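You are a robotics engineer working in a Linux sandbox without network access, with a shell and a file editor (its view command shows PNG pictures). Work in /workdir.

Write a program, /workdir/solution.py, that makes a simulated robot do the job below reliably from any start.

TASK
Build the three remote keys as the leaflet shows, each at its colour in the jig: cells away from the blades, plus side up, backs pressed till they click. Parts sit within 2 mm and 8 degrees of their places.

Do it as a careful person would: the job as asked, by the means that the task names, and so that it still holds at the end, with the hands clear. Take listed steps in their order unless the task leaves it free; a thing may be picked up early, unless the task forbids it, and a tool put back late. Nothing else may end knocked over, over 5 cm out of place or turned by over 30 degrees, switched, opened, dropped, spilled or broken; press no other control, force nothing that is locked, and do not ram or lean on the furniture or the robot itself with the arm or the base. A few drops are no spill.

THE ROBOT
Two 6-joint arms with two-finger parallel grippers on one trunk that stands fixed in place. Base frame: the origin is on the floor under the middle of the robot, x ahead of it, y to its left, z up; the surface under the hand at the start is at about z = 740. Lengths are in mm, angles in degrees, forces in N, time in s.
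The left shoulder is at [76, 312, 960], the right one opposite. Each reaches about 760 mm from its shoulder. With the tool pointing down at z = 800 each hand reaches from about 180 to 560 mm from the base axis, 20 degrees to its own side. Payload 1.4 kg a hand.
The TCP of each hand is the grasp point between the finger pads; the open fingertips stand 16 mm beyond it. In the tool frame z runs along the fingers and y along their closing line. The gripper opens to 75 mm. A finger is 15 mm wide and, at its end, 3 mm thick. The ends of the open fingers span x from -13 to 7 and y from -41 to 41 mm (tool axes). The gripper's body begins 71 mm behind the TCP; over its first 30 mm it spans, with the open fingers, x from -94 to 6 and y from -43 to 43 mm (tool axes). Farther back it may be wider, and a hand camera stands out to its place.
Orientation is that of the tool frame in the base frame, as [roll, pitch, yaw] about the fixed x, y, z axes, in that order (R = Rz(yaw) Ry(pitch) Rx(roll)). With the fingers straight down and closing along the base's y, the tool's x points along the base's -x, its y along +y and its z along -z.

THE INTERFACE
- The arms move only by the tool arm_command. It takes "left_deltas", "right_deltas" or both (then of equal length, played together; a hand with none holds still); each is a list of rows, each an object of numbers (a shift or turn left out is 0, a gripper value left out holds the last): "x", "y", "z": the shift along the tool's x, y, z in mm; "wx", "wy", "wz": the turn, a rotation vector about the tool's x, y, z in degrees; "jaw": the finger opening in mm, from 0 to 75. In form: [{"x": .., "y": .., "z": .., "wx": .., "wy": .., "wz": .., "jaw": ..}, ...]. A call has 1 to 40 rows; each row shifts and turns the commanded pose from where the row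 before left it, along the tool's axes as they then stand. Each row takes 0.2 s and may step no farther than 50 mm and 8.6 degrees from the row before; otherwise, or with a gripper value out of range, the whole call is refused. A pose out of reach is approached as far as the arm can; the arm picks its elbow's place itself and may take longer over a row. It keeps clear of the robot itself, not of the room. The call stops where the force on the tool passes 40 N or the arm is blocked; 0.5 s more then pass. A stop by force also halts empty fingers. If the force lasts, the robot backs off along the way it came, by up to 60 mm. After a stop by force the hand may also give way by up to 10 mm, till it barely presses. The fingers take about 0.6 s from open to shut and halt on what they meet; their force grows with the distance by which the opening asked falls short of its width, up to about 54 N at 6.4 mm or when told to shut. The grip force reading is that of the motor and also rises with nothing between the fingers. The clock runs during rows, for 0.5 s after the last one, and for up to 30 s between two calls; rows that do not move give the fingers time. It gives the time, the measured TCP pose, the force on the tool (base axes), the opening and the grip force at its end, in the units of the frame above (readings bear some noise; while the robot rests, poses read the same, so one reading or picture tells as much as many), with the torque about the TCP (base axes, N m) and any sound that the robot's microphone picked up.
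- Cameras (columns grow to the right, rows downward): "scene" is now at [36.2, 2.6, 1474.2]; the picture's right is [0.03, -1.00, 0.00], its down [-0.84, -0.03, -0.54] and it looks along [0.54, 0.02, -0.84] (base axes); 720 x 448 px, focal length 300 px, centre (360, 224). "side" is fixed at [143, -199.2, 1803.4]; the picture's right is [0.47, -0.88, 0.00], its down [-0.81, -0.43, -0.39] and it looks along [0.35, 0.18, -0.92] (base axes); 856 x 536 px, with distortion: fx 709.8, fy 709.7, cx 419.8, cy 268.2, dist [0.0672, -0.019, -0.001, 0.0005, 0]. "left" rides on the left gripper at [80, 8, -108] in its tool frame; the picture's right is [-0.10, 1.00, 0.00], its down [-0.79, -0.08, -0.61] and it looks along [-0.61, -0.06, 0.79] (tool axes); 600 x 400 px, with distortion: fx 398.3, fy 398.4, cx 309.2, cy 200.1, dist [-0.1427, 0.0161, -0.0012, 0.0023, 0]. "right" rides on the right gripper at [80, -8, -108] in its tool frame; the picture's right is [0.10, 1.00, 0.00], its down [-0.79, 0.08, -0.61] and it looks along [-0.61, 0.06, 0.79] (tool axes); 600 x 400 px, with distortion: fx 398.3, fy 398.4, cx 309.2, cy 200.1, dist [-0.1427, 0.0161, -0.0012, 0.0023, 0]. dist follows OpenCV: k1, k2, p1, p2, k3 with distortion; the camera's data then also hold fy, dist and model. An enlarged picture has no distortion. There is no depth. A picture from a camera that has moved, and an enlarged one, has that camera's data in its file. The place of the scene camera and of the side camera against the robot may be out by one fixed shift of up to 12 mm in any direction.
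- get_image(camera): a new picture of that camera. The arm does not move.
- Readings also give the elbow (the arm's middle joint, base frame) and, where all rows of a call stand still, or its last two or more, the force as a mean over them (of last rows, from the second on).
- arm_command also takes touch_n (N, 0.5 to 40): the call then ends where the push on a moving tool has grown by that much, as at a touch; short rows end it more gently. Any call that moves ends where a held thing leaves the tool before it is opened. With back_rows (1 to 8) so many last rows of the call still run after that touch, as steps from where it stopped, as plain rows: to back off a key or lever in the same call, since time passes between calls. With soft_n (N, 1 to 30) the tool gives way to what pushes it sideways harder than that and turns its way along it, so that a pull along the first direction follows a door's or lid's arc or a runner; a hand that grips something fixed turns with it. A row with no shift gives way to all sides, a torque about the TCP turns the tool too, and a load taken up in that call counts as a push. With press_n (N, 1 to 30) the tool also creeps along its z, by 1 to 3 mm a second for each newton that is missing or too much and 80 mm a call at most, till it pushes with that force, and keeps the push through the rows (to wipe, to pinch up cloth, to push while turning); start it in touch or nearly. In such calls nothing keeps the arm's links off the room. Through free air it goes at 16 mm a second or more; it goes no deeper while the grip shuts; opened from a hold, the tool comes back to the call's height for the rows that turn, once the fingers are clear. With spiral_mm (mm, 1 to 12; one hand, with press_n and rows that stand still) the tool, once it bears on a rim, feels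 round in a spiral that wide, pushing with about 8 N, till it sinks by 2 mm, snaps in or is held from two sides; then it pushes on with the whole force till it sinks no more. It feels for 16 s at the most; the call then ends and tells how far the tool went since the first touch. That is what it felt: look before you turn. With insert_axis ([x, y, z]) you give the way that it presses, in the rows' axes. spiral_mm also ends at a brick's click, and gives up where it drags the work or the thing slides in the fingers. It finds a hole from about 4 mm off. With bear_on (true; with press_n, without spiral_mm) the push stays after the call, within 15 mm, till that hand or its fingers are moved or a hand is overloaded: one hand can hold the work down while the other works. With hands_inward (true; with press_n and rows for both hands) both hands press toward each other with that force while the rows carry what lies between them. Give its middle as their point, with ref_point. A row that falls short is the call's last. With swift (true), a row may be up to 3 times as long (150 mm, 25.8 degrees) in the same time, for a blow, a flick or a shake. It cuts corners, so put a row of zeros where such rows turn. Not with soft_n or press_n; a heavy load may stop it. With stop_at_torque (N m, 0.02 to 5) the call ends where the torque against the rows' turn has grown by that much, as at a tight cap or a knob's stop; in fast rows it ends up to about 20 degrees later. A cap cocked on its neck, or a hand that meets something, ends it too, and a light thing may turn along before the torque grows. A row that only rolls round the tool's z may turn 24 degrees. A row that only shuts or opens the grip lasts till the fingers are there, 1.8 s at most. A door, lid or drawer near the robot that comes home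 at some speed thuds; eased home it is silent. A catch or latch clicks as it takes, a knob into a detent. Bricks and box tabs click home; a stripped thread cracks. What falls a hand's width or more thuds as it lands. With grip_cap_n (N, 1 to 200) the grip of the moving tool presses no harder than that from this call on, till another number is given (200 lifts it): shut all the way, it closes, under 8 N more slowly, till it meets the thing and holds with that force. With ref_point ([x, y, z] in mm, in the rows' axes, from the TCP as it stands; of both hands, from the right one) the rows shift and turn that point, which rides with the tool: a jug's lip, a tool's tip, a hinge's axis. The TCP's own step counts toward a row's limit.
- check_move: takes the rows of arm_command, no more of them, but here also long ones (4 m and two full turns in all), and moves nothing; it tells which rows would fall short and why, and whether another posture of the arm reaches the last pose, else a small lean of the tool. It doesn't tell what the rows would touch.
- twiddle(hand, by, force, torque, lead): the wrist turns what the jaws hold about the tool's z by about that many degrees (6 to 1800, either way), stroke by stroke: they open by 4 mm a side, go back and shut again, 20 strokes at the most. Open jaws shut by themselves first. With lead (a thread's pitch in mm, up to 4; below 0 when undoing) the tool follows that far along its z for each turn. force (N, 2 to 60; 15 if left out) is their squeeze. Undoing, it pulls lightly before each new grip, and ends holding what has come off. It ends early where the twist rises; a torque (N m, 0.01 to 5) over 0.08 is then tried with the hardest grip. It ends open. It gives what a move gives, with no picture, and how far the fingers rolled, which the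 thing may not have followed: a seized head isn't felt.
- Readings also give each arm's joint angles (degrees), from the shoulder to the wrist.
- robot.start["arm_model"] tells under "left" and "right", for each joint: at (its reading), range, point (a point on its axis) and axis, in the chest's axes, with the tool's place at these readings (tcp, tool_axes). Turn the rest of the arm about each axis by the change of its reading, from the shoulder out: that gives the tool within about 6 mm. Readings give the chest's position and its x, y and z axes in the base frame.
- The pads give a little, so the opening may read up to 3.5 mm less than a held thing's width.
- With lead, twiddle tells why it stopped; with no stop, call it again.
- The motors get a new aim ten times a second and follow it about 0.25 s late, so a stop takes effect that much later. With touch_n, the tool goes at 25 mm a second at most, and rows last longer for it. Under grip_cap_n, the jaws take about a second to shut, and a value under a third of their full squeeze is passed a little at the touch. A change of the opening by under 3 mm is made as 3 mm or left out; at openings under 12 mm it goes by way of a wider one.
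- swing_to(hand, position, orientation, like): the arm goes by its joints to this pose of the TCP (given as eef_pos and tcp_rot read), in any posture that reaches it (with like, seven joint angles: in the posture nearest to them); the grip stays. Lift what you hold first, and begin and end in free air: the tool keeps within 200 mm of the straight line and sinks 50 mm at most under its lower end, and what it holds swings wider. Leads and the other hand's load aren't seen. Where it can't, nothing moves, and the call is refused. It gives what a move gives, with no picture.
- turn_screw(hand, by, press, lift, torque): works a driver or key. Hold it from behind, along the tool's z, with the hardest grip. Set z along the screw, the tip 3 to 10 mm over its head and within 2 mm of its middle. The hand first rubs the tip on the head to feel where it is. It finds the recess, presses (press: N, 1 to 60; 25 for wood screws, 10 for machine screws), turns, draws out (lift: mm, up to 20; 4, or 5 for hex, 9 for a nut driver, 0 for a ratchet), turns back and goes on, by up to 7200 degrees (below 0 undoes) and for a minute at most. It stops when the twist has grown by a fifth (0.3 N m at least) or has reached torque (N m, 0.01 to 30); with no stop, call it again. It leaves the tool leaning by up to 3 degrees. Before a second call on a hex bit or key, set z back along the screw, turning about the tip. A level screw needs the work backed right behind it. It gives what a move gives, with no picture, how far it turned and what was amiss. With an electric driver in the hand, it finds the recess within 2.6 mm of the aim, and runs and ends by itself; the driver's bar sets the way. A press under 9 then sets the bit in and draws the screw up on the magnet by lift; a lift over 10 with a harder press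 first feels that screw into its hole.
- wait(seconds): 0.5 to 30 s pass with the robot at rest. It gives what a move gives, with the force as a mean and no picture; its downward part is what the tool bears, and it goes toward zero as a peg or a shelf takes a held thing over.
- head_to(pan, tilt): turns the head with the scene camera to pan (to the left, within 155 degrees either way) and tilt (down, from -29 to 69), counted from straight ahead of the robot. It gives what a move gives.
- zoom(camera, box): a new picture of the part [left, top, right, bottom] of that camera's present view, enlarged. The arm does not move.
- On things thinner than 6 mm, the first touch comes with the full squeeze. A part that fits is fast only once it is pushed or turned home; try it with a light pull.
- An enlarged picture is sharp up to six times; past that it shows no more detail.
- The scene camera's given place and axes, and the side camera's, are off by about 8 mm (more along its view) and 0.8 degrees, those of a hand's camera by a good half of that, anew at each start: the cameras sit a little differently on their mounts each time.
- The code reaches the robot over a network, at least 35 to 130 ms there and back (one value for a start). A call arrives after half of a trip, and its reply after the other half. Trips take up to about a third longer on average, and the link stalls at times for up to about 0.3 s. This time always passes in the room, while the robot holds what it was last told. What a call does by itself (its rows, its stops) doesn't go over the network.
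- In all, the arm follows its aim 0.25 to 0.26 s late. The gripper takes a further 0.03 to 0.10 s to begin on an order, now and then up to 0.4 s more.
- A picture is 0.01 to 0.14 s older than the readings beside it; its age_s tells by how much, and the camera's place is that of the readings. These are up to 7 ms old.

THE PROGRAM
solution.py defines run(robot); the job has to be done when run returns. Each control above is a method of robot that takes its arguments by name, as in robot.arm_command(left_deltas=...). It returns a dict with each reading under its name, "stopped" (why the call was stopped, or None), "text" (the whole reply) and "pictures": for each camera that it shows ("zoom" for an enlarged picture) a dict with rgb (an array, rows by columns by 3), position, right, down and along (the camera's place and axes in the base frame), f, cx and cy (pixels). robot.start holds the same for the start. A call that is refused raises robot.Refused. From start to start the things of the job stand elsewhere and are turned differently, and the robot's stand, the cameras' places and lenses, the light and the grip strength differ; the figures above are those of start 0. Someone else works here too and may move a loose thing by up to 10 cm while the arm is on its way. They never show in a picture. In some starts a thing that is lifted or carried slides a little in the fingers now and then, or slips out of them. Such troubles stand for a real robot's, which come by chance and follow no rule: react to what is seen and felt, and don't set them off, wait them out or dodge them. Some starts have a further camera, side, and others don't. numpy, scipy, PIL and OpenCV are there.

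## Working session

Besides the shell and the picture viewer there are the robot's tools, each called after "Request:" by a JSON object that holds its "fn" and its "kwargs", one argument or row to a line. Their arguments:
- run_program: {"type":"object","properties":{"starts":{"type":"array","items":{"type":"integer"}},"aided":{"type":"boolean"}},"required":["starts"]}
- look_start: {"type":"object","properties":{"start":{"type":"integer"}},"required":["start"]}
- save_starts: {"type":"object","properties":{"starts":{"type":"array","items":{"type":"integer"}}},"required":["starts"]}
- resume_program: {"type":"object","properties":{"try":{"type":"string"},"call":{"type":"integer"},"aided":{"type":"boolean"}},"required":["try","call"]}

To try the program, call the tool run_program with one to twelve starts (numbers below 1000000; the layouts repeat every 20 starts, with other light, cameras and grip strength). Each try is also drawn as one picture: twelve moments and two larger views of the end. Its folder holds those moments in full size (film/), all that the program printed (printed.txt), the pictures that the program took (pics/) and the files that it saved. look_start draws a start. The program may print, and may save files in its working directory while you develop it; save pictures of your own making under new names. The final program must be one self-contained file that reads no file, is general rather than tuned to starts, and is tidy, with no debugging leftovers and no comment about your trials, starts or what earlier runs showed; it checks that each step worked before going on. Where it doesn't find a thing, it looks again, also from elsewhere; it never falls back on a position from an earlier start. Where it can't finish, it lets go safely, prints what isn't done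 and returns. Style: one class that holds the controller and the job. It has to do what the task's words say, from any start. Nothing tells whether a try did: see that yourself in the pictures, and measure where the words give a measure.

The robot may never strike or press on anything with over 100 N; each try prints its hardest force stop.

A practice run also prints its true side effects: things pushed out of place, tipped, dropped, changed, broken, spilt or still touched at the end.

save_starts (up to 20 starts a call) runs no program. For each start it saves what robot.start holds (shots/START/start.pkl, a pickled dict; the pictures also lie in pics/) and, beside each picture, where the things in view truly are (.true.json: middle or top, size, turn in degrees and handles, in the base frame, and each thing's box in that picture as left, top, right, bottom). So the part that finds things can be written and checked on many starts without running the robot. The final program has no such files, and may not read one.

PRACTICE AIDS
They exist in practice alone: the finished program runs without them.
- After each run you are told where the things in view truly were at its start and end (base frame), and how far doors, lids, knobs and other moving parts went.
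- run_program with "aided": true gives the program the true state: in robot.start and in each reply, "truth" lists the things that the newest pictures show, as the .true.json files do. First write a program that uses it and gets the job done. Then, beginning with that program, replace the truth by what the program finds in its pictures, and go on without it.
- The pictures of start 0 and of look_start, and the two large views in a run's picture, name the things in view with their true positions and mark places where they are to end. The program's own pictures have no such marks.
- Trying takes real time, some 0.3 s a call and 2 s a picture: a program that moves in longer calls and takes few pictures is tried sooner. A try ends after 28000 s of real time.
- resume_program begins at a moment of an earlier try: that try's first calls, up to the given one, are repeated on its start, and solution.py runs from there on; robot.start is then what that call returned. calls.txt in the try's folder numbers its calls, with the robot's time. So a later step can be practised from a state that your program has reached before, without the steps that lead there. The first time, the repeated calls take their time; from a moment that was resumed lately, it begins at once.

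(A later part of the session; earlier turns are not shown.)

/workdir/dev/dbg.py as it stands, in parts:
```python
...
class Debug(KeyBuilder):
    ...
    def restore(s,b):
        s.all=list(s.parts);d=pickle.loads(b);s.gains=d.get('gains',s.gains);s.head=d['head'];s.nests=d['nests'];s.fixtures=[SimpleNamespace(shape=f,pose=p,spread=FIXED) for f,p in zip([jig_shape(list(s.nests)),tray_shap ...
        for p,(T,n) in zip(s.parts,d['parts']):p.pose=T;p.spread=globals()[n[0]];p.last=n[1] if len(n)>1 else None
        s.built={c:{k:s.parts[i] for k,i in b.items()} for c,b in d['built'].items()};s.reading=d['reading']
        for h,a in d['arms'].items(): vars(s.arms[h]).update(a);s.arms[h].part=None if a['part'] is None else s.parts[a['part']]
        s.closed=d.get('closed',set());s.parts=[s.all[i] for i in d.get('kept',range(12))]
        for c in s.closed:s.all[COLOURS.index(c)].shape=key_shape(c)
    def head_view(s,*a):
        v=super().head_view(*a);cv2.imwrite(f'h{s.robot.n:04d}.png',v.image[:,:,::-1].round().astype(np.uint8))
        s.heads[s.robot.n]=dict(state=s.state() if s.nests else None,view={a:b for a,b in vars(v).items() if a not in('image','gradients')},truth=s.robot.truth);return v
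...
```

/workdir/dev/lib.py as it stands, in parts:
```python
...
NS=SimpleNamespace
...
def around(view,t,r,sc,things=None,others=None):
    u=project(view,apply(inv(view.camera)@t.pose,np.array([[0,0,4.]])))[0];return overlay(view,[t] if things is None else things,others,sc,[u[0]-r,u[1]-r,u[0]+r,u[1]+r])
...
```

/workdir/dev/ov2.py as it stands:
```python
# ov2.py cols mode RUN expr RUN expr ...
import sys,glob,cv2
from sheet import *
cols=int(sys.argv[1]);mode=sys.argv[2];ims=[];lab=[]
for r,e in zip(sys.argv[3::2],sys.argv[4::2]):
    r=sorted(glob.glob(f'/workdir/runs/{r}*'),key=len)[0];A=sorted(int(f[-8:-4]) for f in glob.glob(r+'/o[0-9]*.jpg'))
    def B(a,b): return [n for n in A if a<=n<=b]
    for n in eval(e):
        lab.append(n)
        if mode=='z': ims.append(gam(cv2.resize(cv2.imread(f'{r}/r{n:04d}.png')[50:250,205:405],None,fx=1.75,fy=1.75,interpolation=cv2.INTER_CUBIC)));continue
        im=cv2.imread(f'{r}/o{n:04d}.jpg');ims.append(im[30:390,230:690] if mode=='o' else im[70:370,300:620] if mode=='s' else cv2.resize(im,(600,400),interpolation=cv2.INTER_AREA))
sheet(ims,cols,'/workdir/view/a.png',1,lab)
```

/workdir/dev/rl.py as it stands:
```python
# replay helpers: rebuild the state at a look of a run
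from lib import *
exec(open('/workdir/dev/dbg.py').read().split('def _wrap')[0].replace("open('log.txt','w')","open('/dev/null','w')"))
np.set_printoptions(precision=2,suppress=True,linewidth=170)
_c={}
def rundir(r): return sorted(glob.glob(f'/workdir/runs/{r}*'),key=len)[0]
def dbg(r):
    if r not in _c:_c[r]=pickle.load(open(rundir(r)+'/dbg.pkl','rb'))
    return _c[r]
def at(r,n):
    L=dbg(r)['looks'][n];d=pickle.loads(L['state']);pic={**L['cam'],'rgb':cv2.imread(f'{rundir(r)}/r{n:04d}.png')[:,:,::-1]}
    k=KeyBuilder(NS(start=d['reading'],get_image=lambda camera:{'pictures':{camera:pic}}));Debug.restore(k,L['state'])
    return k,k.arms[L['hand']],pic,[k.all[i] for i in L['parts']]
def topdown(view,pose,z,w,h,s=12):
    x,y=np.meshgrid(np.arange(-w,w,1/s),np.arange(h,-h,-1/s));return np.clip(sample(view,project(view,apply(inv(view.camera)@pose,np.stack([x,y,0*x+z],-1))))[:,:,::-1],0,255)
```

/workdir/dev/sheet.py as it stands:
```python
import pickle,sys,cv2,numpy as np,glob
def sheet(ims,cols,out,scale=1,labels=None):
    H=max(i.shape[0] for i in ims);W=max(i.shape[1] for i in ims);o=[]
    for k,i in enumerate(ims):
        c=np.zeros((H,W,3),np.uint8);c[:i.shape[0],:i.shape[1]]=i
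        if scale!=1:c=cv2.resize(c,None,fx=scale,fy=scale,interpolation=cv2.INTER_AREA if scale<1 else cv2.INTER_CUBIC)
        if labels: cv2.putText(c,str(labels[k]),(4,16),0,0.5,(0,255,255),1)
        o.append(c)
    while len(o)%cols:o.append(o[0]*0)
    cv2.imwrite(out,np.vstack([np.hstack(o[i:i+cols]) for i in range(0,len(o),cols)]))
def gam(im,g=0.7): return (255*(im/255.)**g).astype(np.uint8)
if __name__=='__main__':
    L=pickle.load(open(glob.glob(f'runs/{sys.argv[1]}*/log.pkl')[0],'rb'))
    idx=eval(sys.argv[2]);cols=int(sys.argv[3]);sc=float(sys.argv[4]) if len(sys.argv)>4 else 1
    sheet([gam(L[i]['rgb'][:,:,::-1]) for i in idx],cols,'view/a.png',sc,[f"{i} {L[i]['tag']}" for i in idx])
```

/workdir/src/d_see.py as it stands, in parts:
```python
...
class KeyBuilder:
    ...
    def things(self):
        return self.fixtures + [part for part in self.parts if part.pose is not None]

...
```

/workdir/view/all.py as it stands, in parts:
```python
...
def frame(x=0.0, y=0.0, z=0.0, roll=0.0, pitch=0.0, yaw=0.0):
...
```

```bash
cd /workdir; grep -l "left the tool\|left the fingers" runs/0[12]*/log.txt runs/031*/log.txt; for f in $(grep -l "STOPPED.*left the tool" runs/0[12]*/log.txt); do echo == $f; grep -B3 "STOPPED.*left the tool" $f | sed 's/  */ /g' | cut -c1-125; done | head -60
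```

```text
runs/014_start15/log.txt
runs/016_start0/log.txt
runs/016_start17/log.txt
runs/017_start0/log.txt
runs/026_start2/log.txt
runs/028_start5/log.txt
== runs/016_start0/log.txt
85 INSERT right white 0
86 look r cam 0.93/448/1 jump 2.2 0.3 held 0.74 [-4.5 0.0 -19.4 0.2 10.0 0.0] at [488.1 -71.6 795.5 0.1 -0.1 5.3]
88 look r cam 0.90/446/1 jump 0.6 0.2 held 0.82 [-4.5 0.0 -19.4 0.2 10.0 -0.0] at [493.5 -71.6 766.2 0.1 -0.3 5.4]
98 STOPPED stopped in row 1 (right hand): the held thing left the tool; the commanded pose is now the measured one
== runs/017_start0/log.txt
91 look l cam 0.91/121/1 jump 0.2 0.2 held 0.86 [-4.3 0.0 -19.4 0.1 -0.0 -0.2] at [434.5 234.0 791.3 0.1 -0.3 -1.7]
91 SET_DOWN left 
93 look l cam 0.83/150/1 jump 1.2 0.1 held 0.86 [-3.8 -0.0 -22.8 -0.4 -1.6 -0.1] at [327.1 -62.7 783.1 -0.2 -1.2 4.6]
94 STOPPED stopped in row 1 (left hand): the held thing left the tool; the commanded pose is now the measured one
--
431 servo 0 left [-0.8 -0.7 0.6 0.2 0.0 0.1] F [-1.2 0.7 0.5]
432 jaw 17.0 18.5 14.6
434 look l cam 0.88/70/1 jump 0.9 0.2 held 0.77 [-3.6 0.0 -17.5 -30.1 -0.1 -90.1] at [553.6 181.0 794.5 0.3 0.1 -105.4]
435 STOPPED stopped in row 17 (left hand): the held thing left the tool; the commanded pose is now the measured one
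== runs/026_start2/log.txt
470 jaw 16.5 18.8 14.6
472 look l cam 0.84/341/1 jump 0.6 0.2 held 0.90 [3.8 -0.1 -14.4 5.7 29.4 -168.4] at [572.3 176.5 793.9 1.2 42.9 107.9]
472 SET_DOWN left 
473 STOPPED stopped in row 17 (left hand): the held thing left the tool; the commanded pose is now the measured one
== runs/028_start5/log.txt
273 look l cam 0.81/59/1 jump 0.4 0.3 held 0.85 [-0.1 0.0 -16.5 0.2 -0.3 120.0] at [581.6 172.3 797.8 0.0 -0.8 1.2]
274 INSERT left red 180
275 look l cam 0.84/479/1 jump 0.8 0.4 held 0.78 [-0.1 0.0 -16.5 0.2 -0.3 120.0] at [471.2 22.6 802.2 0.4 0.8 176.6]
276 STOPPED stopped in row 4 (left hand): the held thing left the tool; the commanded pose is now the measured one
```

```bash
cd /workdir/dev; cat > hv.py <<'E'
# hv.py cols RUN:n:x,y ... : head pictures round a place, with the state after the survey
from rl import *
ims=[];lab=[]
for a in sys.argv[2:]:
    r,n,xy=a.split(':');n=int(n);D=dbg(r);n=min(D['heads'],key=lambda m:abs(m-n));H=D['heads'][n]
    v=NS(**H['view'],image=cv2.imread(f'{rundir(r)}/h{n:04d}.png')[:,:,::-1].astype(np.float32),gradients={})
    k=KeyBuilder(NS(start=pickle.loads(H['state'])['reading']));Debug.restore(k,D['states'][n]);v.camera=k.head
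    ims.append(around(v,NS(pose=frame(*eval(xy),752)),150,1.5,k.things()[3:],k.things()));lab.append(f'{r[4:]} {n}')
sheet(ims,int(sys.argv[1]),'/workdir/view/a.png',1,lab)
E
python3 hv.py 3 032_start41:158:500,50 032_start42:77:480,80 032_start42:588:480,50 032_start42:847:520,-150 032_start55:47:500,150 032_start55:687:500,50
```

```text
(no output)
```

View /workdir/view/a.png

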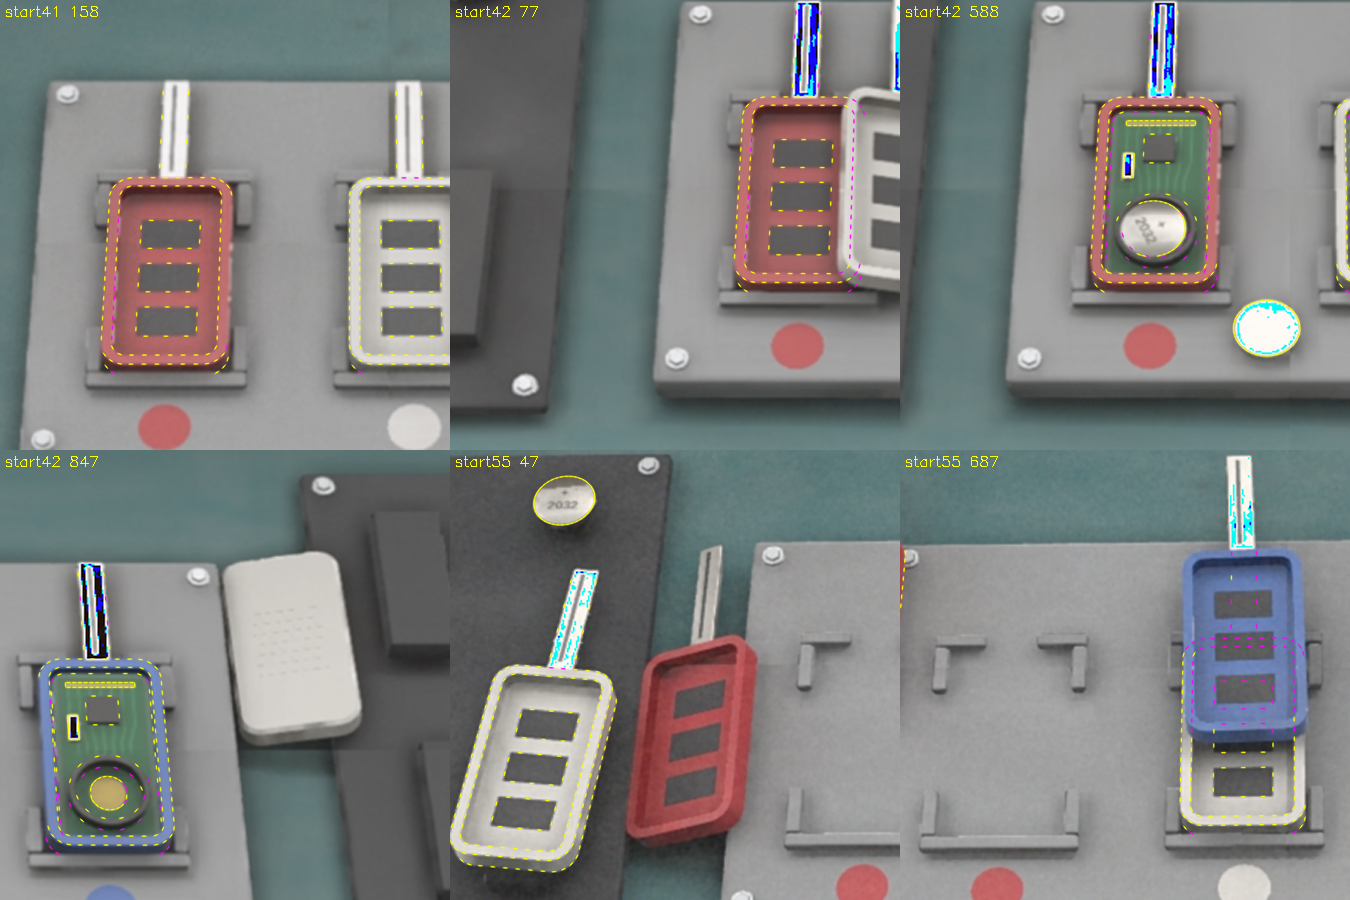

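```bash
cd /workdir/dev; sed -i 's/v.image\[:,:,::-1\].round().astype/v.image[:,:,::-1].clip(0,255).round().astype/' dbg.py; ./lg 032_start41 158 218 | grep -v "TROUB\|servo"| cut -c1-120 | head -12; ./lg 032_start42 588 702 | grep -v "TROUB\|servo\|SURVEY\|PICK\|RECO"| cut -c1-110 | uniq | head -40; python3 ov2.py 4 s 032_start41 "B(158,218)[:1]+[218]" 032_start42 "B(588,702)[:10]"
```

```text
158 FIT_PART shell blue
158 plan 94 right turn None tool [313.5 -52.1 759.0 0 0.0 -2.5] w 38 0.0s
158 PICK shell2 
158 plan 94 right turn None tool [313.5 -52.1 759.0 0 0.0 -2.5] w 38 0.0s
160 look r cam 0.84/291/1 jump 0.8 0.1 shell 0.90 [316.5 -52.3 740.0 0 0 177.6]F
162 look r cam 0.93/149/1 jump 0.3 0 shell 0.93 [316.3 -52.3 740.0 0 0 177.6]F
164 look r cam 0.88/151/1 jump 0.1 0 shell 0.88 [316.3 -52.3 740.0 0 0 177.6]F
166 look r cam 0.80/151/1 jump 0.2 0.1 shell 0.81 [316.3 -52.2 740.0 0 0 177.6]F
167 jaw 34.5 37.2 25.1
169 look r cam 0.82/97/1 jump 1.0 0.3 held 0.77 [2.5 0 -18.4 0.2 -0.2 179.8] at [315.3 -52.9 792.9 -0.1 0.1 177.4]
169 SET_DOWN right 
171 look r cam 0.86/47/1 jump 2.1 0.8 held 0.84 [2.5 0 -18.3 0.1 -0.1 179.8] at [327.1 -50.6 795.2 0.7 -0.6 -44.8]
588 FIT_PART cell blue
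588 plan 111 left turn None tool [445.3 6.5 767.1 0.6 -1.4 0.9] w 20 1.0s
588 plan 111 left turn None tool [445.3 6.5 767.1 0.6 -1.4 0.9] w 20 1.1s
590 look l cam 0.82/899/1 jump 1.9 0.4 cell 0.83 [444.9 6.7 750.5 -2.3 2.8 -49.1]
592 look l cam 0.79/690/1 jump 2.4 0.4 cell LOST
603 FIT_PART cell blue
603 plan 118 left turn None tool [445.4 6.3 767.0 1.9 -1.8 24.4] w 20 0.9s
605 look l cam 0.82/916/1 jump 2.6 0.5 cell 0.76 [444.9 6.7 750.4 -2.4 2.9 -45.5]
607 look l cam 0.86/725/1 jump 2.1 0.4 cell 0.63 [445.1 6.9 750.6 -2.4 3.1 -45.5]
610 look l cam 0.84/675/1 jump 0.6 0.1 cell 0.42 [445.1 6.9 750.6 -2.4 3.1 -45.5]
623 look l cam 0.85/634/1 jump 1.1 0.1 cell 0.48 [445.1 6.9 750.6 -2.4 3.1 -45.5]
636 look l cam 0.83/649/1 jump 0.4 0 cell 0.44 [445.1 6.9 750.6 -2.4 3.1 -45.5]
649 look l cam 0.84/649/1 jump 0.4 0.1 cell 0.48 [445.1 6.9 750.6 -2.4 3.1 -45.5]
650 jaw 16.5 16.4 0.0
651 jaw 32.0 32.0 0.1
662 FIT_PART cell blue
662 plan 117 left turn None tool [445.6 6.4 767.2 2.1 -1.7 24.4] w 20 1.0s
662 plan 117 left turn None tool [445.6 6.4 767.2 2.1 -1.7 24.4] w 20 0.8s
664 look l cam 0.83/853/1 jump 2.6 0.4 cell 0.79 [445.1 6.9 750.6 -2.4 3.1 -45.5]
666 look l cam 0.83/690/1 jump 1.1 0.3 cell LOST
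677 FIT_PART cell blue
677 SEARCH cell11 True
679 look l cam 0.84/670/1 jump 1.7 0.2
679 plan 117 left turn None tool [446.6 5.4 766.3 0.7 0.6 35.2] w 20 0.8s
679 plan 117 left turn None tool [446.6 5.4 766.3 0.7 0.6 35.2] w 20 1.6s
679 plan 117 left turn None tool [446.6 5.4 766.3 0.7 0.6 35.2] w 20 2.4s
679 plan 117 left turn None tool [446.6 5.4 766.3 0.7 0.6 35.2] w 20 0.8s
679 plan 117 left turn None tool [446.6 5.4 766.3 0.7 0.6 35.2] w 20 1.6s
679 plan 117 left turn None tool [446.6 5.4 766.3 0.7 0.6 35.2] w 20 2.4s
681 look l cam 0.88/894/1 jump 1.3 0.2 cell LOST
691 FIT_PART cell blue
691 SEARCH cell11 True
693 look l cam 0.85/656/1 jump 0.9 0.2
695 look l cam 0.83/917/1 jump 1.7 0.5
697 look l cam 0.84/857/1 jump 1.5 0.2
700 look r cam 0.84/746/1 jump 1.1 0.2
700 plan 22 right turn 270 tool [444.5 5.9 768.6 0 -5.0 100.2] w 20 1.3s
702 look r cam 0.76/559/1 jump 1.3 0.4 cell LOST
```

View /workdir/view/a.png

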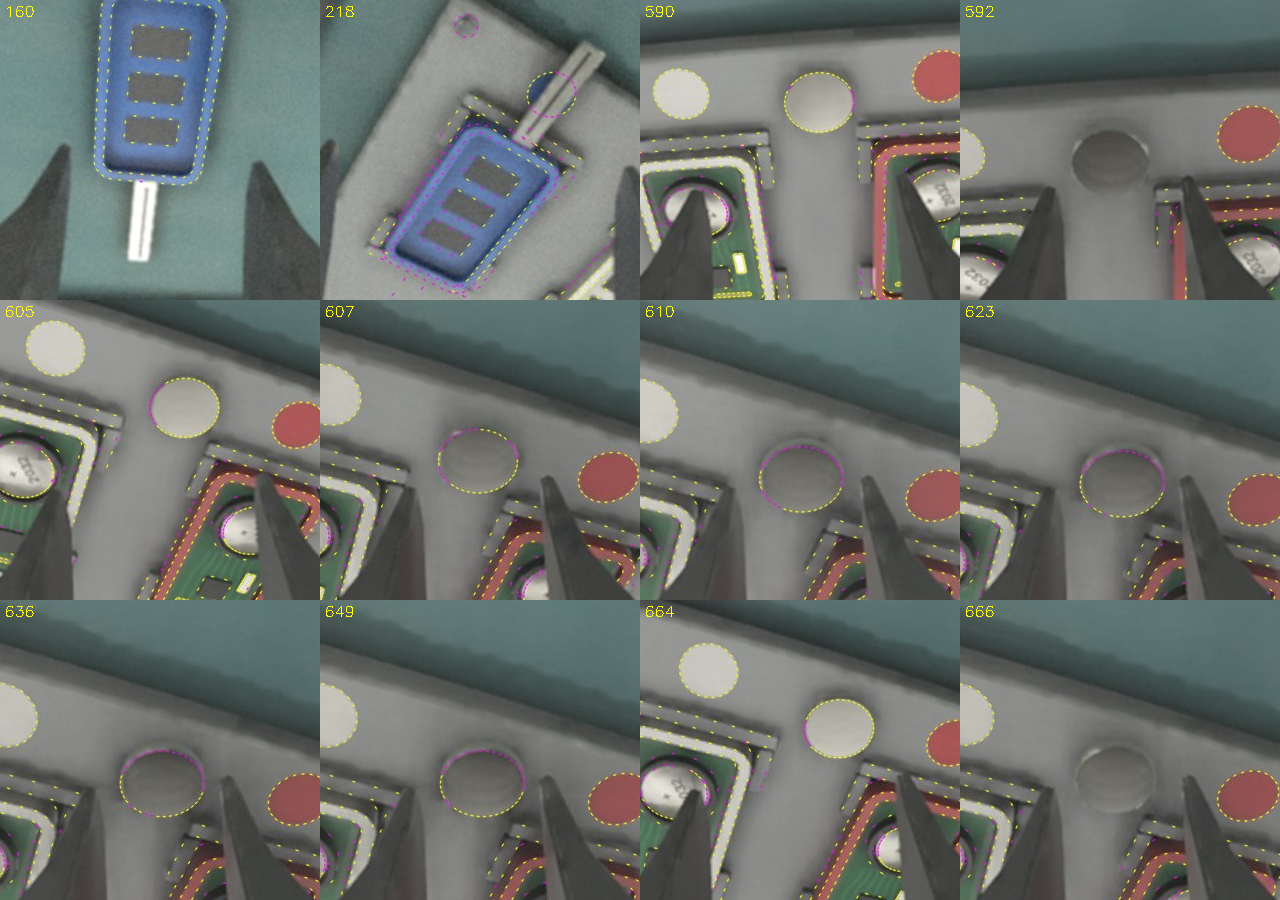

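```bash
cd /workdir; ls; ls src dev; wc -l src/*.py; cat src/a_geometry.py src/b_models.py
```

```text
dev
pics
runs
shots
solution.py
src
start0
view
dev:
base.py
bl.py
calib1.pkl
calib1.py
calib2.py
calib_core.py
cl.py
dbg.py
e.py
e1.py
e2.py
e3.py
e4.py
e5.py
e6.py
e7.py
e8.py
e9.py
ed.py
hv.py
kin.py
kin0.py
ks.py
lg
lib.py
m1.py
m2.py
m3.py
mk.py
mv.py
ov.py
ov2.py
ph.py
rl.py
sheet.py
sm
t.py
t1.py
t2.py
t3.py
t4.py
t5.py
tr.py
util.py
x.py
x1.py
zz.py

src:
a_geometry.py
b_models.py
c_vision.py
d_see.py
e_arm.py
f_move.py
g_plan.py
h_job.py
  102 src/a_geometry.py
  172 src/b_models.py
  235 src/c_vision.py
  307 src/d_see.py
  166 src/e_arm.py
  150 src/f_move.py
   61 src/g_plan.py
  414 src/h_job.py
 1607 total
"""Builds three remote keys in their jig: shells, boards, cells, then backs pressed till they click.

Everything is located by fitting edge models of the parts to the pictures. The head camera gives the
layout; the hand cameras give the exact places, the hold on a part, and the error of the arm's own
readings. Units are mm, degrees and N; poses are 4x4 matrices.
"""
from types import SimpleNamespace

import cv2
import numpy as np
from numpy.linalg import inv, norm
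from scipy.spatial import ConvexHull
from scipy.spatial.transform import Rotation

# ---------------------------------------------------------------- poses and the arm

MIRROR = {"right": 1, "left": -1}
JOINT_RANGE = np.array([[-148, 173], [-88, 118], [2, 175], [-88, 88], [2, 178], [-118, 118]])


def frame(x=0.0, y=0.0, z=0.0, roll=0.0, pitch=0.0, yaw=0.0):
    angles = np.radians([roll, pitch, yaw])
    (cr, cp, cy), (sr, sp, sy) = np.cos(angles), np.sin(angles)
    return np.array([[cy * cp, cy * sp * sr - sy * cr, cy * sp * cr + sy * sr, x],
                     [sy * cp, sy * sp * sr + cy * cr, sy * sp * cr - cy * sr, y],
                     [-sp, cp * sr, cp * cr, z],
                     [0, 0, 0, 1]])


def twist(vector):
    """Pose (or poses) from a shift and a rotation vector."""
    vector = np.asarray(vector, float)
    pose = np.tile(np.eye(4), vector.shape[:-1] + (1, 1))
    pose[..., :3, :3] = Rotation.from_rotvec(vector[..., 3:], degrees=True).as_matrix()
    pose[..., :3, 3] = vector[..., :3]
    return pose


def offset(a, b):
    """Shift and rotation vector that lead from pose a to pose b, in the axes of a."""
    step = inv(a) @ b
    return np.r_[step[:3, 3], Rotation.from_matrix(step[:3, :3]).as_rotvec(degrees=True)]


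def apply(pose, points):
    return points @ np.swapaxes(pose[..., :3, :3], -1, -2) + pose[..., None, :3, 3]


def heading(pose):
    return np.degrees(np.arctan2(pose[1, 0] - pose[0, 1], pose[0, 0] + pose[1, 1]))


def slope(pose):
    return np.degrees(np.arccos(np.clip(pose[2, 2], -1, 1)))


def forward(hand, q):
    """Pose of the TCP at the six joint angles q."""
    m = MIRROR[hand]
    return (frame(60, -300 * m, 960, yaw=m * q[0]) @ frame(20, pitch=q[1]) @ frame(z=264, pitch=q[2])
            @ frame(-60, 0, 245, pitch=q[3]) @ frame(z=74, roll=m * q[4])
            @ frame(roll=-90 * m, pitch=q[5]) @ frame(44, 0, 166.3))


def inverse(hand, pose):
    """Joint angles for a pose of the TCP, or None where it is out of reach."""
    m = MIRROR[hand]
    wrist = (pose @ [-44, 0, -166.3, 1])[:3] - [60, -300 * m, 960]
    swing = np.degrees(np.arctan2(wrist[1], wrist[0]))
    local = frame(yaw=-swing) @ pose
    pitch = np.degrees(np.arctan2(local[0, 2], local[2, 2])) % 360
    side = np.degrees(np.arccos(np.clip(m * local[1, 2], -1, 1)))
    rest = frame(roll=m * side, pitch=pitch).T @ local @ frame(roll=90 * m)
    out = norm(wrist[:2]) - 20 - 74 * np.sin(np.radians(pitch))
    up = wrist[2] - 74 * np.cos(np.radians(pitch))
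    upper, lower = 264, np.hypot(60, 245)
    cosine = (out ** 2 + up ** 2 - upper ** 2 - lower ** 2) / (2 * upper * lower)
    if abs(cosine) > 0.997:
        return None
    bend = np.arccos(cosine)
    shoulder = np.degrees(np.arctan2(out, up) - np.arctan2(lower * np.sin(bend), upper + lower * cosine))
    elbow = np.degrees(bend + np.arctan2(60, 245))
    q = np.array([m * swing, shoulder, elbow, pitch - shoulder - elbow, side,
                  np.degrees(np.arctan2(rest[0, 2], rest[0, 0]))])
    return q if np.all((q > JOINT_RANGE[:, 0] + 2) & (q < JOINT_RANGE[:, 1] - 2)) else None


def jacobian(hand, q):
    """Shift and turn of the tool, in its own axes, for one degree of each joint."""
    pose = forward(hand, q)
    return np.array([offset(pose, forward(hand, q + 0.01 * e)) / 0.01 for e in np.eye(6)]).T


def bearing(hand, place):
    return np.degrees(np.arctan2(place[1] + 300 * MIRROR[hand], place[0] - 60))


def pointing_down(x, y, z, yaw=0.0, tilt=0.0):
    """A tool pose; with a tilt the fingers lean forward, about their closing line."""
    return frame(x, y, z, pitch=180 - tilt, yaw=yaw)


# ---------------------------------------------------------------- shapes
# A part's frame lies in the middle of its underside, with x toward the blade. A shape is a set of
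# edge samples (point, tangent, colour step, visibility rule), a set of convex solids, its size (length,
# width, corner radius, height), some spots on its face that show its colour, and a spot to touch it at.

TABLE, TRAY_TOP, JIG_TOP, POST_TOP = 740.0, 746.0, 752.0, 755.0
NEST_PITCH, DOT_X, HOLDER_X, CELL_POST_X, POST_ROWS = 75.0, -52.0, -15.0, 65.8, (-64, 0, 64)
SHELL_FLOOR, SHELL_RIM, BOARD_TOP, HOLDER_RIM, CELL_TOP, BACK_LIP, BACK_TOP = 3.0, 8.0, 3.4, 7.0, 3.2, 1.8, 9.0
LEFT_POSTS = ((-54, 53.4, 21.4, 0), (CELL_POST_X, 11.7, 11.7, 5.85))  # x, length, width, corner radius
RIGHT_POSTS = ((-45, 46, 14, 0), (45, 53.4, 21.4, 0))
COLOURS = ("red", "white", "blue")
TINT = {"red": (1, -0.5, -0.5), "blue": (-0.7, -0.3, 1), "white": (1, 1, 1), "green": (-0.4, 1, -0.6),
        "gold": (0.9, 0.3, -0.6), "black": (-0.3, -1, -0.3), "holder": (0.6, -1, 0.4),
        "jig": (1, -0.2, -0.2), "tray": (0.3, -1, -1)}
ALWAYS, FAR_SIDE, NEAR_SIDE = 0, -1, 1


def edge(point, tangent, tint, rule=ALWAYS, either=False):
    """One sample. Its tint grows toward the left of the tangent, or either way."""
    return np.r_[point, tangent / norm(tangent), TINT[tint] / norm(TINT[tint]), rule, either]


def outline(length, width, radius, z, tint, at=(0, 0), rule=ALWAYS, hole=False, either=False, step=3.5):
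    """Samples round a level rectangle with rounded corners."""
    samples = []
    for k, (a, b) in enumerate(((length, width), (width, length)) * 2):
        side = frame(*at, z, yaw=90 * k)
        straight, bends = int((b - 2 * radius) / step), int(np.ceil(1.57 * radius / step))
        spots = [frame(a / 2, (b - 2 * radius) * ((i + 0.5) / straight - 0.5)) for i in range(straight)]
        spots += [frame(a / 2 - radius, b / 2 - radius, yaw=90 * (i + 0.5) / bends) @ frame(radius)
                  for i in range(bends)]
        for spot in spots:
            spot = side @ spot
            samples.append(edge(spot[:3, 3], spot[:3, 1] * (-1 if hole else 1), tint, rule, either))
    return samples


def circle(radius, z, tint, **options):
    return outline(2 * radius, 2 * radius, radius, z, tint, **{"step": 2.5, **options})


def prism(length, width, radius, bottom, top, at=(0, 0), yaw=0.0):
    """The ten bounding planes of an upright block with rounded corners."""
    angle = np.radians(np.arange(0, 360, 45))
    c, s = np.cos(angle), np.sin(angle)
    reach = (length / 2 - radius) * abs(c) + (width / 2 - radius) * abs(s) + radius
    planes = np.r_[np.c_[c, s, 0 * c, -reach], [[0, 0, 1, -top], [0, 0, -1, bottom]]]
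    return planes @ inv(frame(*at, yaw=yaw))


def shape(edges, solids, size=None, face=(), touch=None):
    return SimpleNamespace(edges=np.array(edges), solids=np.array(solids), size=size,
                           face=[spot[:3] for spot in face], touch=touch)


def plate(length, width, thickness, tint, x=0.0):
    edges = outline(length, width, 0, -0.5, tint, (x, 0), FAR_SIDE, step=9)
    for a in (1, -1):
        for b in (1, -1):
            edges += circle(3.5, 1.1, "white", at=(x + a * (length / 2 - 6.4), b * (width / 2 - 6.4)), step=3)
    return edges, [prism(length, width, 0, -thickness, -0.5, (x, 0))]


def jig_shape(colours):
    edges, solids = plate(141, 235, JIG_TOP - TABLE, "jig", 7)
    for y, colour in zip((NEST_PITCH, 0, -NEST_PITCH), colours):
        edges += circle(8, 0, colour or "white", at=(DOT_X, y), either=not colour)
        bars = [(15.4, 3.8, a * 26.3, b * 22.1) for a in (1, -1) for b in (1, -1)]
        bars += [(3.8, 15.2, 37.1, 16.3), (3.8, 15.2, 37.1, -16.3), (3.8, 47.9, -37.1, 0)]
        for length, width, a, b in bars:
            edges += outline(length, width, 0, 3.1, "white", (a, y + b), step=5)
            solids.append(prism(length, width, 0, 0, 3.1, (a, y + b)))
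    return shape(edges, solids)


def tray_shape(posts):
    edges, solids = plate(189, 189, TRAY_TOP - TABLE, "tray")
    solids += [prism(length, width, radius, 0, POST_TOP - TRAY_TOP, (x, y))
               for x, length, width, radius in posts for y in POST_ROWS]
    return shape(edges, solids)


def shell_shape(colour):
    edges = (outline(68.2, 38.2, 7.4, SHELL_RIM, colour, rule=FAR_SIDE)
             + outline(68.2, 38.2, 7.4, 0.9, colour, rule=NEAR_SIDE)
             + outline(68.2, 38.2, 7.4, SHELL_RIM, "white", rule=NEAR_SIDE)
             + outline(61.9, 31.9, 4.3, SHELL_RIM, "white", hole=True)
             + outline(38.3, 8.2, 0, 5.2, "white", (54.9, 0), either=True, step=9))
    for x in (-16, 0, 16):
        edges += outline(10.5, 18.5, 0, SHELL_FLOOR, colour, (x, 0), hole=True, step=5)
    solids = [prism(68, 38, 7.4, 0.9, SHELL_FLOOR - 0.2), prism(40, 8, 0, 3, 5.2, (54, 0))]
    for sign in (1, -1):
        solids += [prism(58, 3, 0, 1, SHELL_RIM, (0, 17.5 * sign)), prism(3, 28, 0, 1, SHELL_RIM, (32.5 * sign, 0))]
    return shape(edges, solids, (68, 38, 7.4, SHELL_RIM), outline(65, 35, 6, SHELL_RIM, colour), (8, 0, SHELL_FLOOR))


def board_shape():
    at = (HOLDER_X, 0)
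    edges = (outline(60.6, 30.6, 4.4, BOARD_TOP, "green", rule=FAR_SIDE, step=4.5)
             + outline(60.6, 30.6, 4.4, 2.2, "green", rule=NEAR_SIDE, step=4.5)
             + outline(12, 10.9, 5.45, BOARD_TOP, "gold", (-14, 0), step=2)
             + outline(9, 3.2, 0, 4.7, "white", (9.2, 9.5), step=1.5)
             + outline(1.8, 21.7, 0, BOARD_TOP, "gold", (26, 0), step=1.8)
             + outline(10, 10, 0, 4.6, "holder", (16, 0), FAR_SIDE)
             + outline(10, 10, 0, BOARD_TOP, "holder", (16, 0), NEAR_SIDE))
    for radius, hole in ((12.4, False), (10.5, True)):
        edges += circle(radius, HOLDER_RIM, "holder", at=at, rule=FAR_SIDE, hole=hole, step=7)
        edges += circle(radius, BOARD_TOP, "holder", at=at, rule=NEAR_SIDE, hole=hole, step=7)
    solids = [prism(60.6, 30.6, 4.4, 2.2, BOARD_TOP)]
    for yaw in range(0, 360, 45):
        solids.append(prism(1.9, 8, 0, 2.2, HOLDER_RIM, (frame(*at, yaw=yaw) @ frame(11.4))[:2, 3], yaw))
    face = outline(21, 26, 0, BOARD_TOP, "green", (13, 0))
    return shape(edges, solids, (60.6, 30.6, 4.4, HOLDER_RIM), face, (2, 0, BOARD_TOP))


def cell_shape(dim=False):
    """A cell mirrors its surroundings: it is bright, but between the fingers it may be dim."""
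    edges = circle(10, CELL_TOP, "white", step=1.6, either=dim)
    if dim:
        edges += circle(10, 0.2, "white", rule=NEAR_SIDE, either=True)
    face = circle(7, CELL_TOP, "white") + circle(3.5, CELL_TOP, "white")
    return shape(edges, [prism(19, 19, 9.5, 0, CELL_TOP)], (20, 20, 10, CELL_TOP), face, (0, 0, CELL_TOP))


def back_shape(colour):
    edges = (outline(68.2, 38.15, 7.4, BACK_TOP - 1, colour, rule=FAR_SIDE)
             + outline(68.2, 38.15, 7.4, BACK_LIP, colour, rule=NEAR_SIDE)
             + outline(68.2, 38.15, 7.4, BACK_TOP - 1, "white", rule=NEAR_SIDE))
    face = outline(50, 20, 0, BACK_TOP, colour)
    solids = [prism(68, 38, 7.4, BACK_LIP, BACK_TOP - 1)]
    return shape(edges, solids, (68, 38, 7.4, BACK_TOP), face, (0, 0, BACK_TOP))


def key_shape(colour):
    """A shell with its back on."""
    top = SHELL_RIM - BACK_LIP + BACK_TOP
    edges = (outline(68.2, 38.15, 7.4, top - 1, colour, rule=FAR_SIDE)
             + outline(68.2, 38.2, 7.4, 0.9, colour, rule=NEAR_SIDE)
             + outline(38.3, 8.2, 0, 5.2, "white", (54.9, 0), either=True, step=6))
    solids = [prism(68, 38, 7.4, 0.9, top - 1), prism(40, 8, 0, 3, 5.2, (54, 0))]
    return shape(edges, solids, (68, 38, 7.4, top), outline(50, 20, 0, top, colour), (0, 0, top))


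def hull(corners):
    """The bounding planes of some points, repeated to a common number."""
    return np.resize(np.unique(ConvexHull(corners).equations.round(6), axis=0), (10, 4))


FINGER_OUTLINE = np.array([[-30.3, 0.87, -12], [-17.35, 0, 2], [-5.2, 0.05, 16], [5.2, 0.1, 16],
                           [5.8, 2.7, 16.2], [5.9, 7.53, -11.4], [6.3, 19.25, -40]])
FINGER_SECTIONS = ((16, -5.2, 2.7), (-11.4, -30, 7.6), (-66, -72, 31))  # z, rear x, thickness


def gripper_shape(opening):
    """Both fingers and the gripper's body, in the tool's frame."""
    edges, solids = [], [prism(104, 150, 0, -101, -61, (-42, 0))]
    for sign in (1, -1):
        for piece in (FINGER_SECTIONS[:2], FINGER_SECTIONS[1:]):
            solids.append(hull([(x, sign * (opening / 2 + y), z) for z, rear, thickness in piece
                                for x in (5.8, rear) for y in (0, thickness)]))
        line = (FINGER_OUTLINE + [0, opening / 2, 0]) * [1, sign, 1]
        for a, b in zip(line, line[1:]):
            edges += [edge(a + t * (b - a), (a - b) * sign, "black") for t in np.linspace(0.2, 0.8, 5)]
    return shape(edges, solids)


def depth_inside(thing, points):
    """How deep each point lies in the thing's solids; below 0 it is outside by about that much."""
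    local = np.c_[apply(inv(thing.pose), points), np.ones(len(points))]
    return -(thing.shape.solids @ local.T).max(1).min(0)
```

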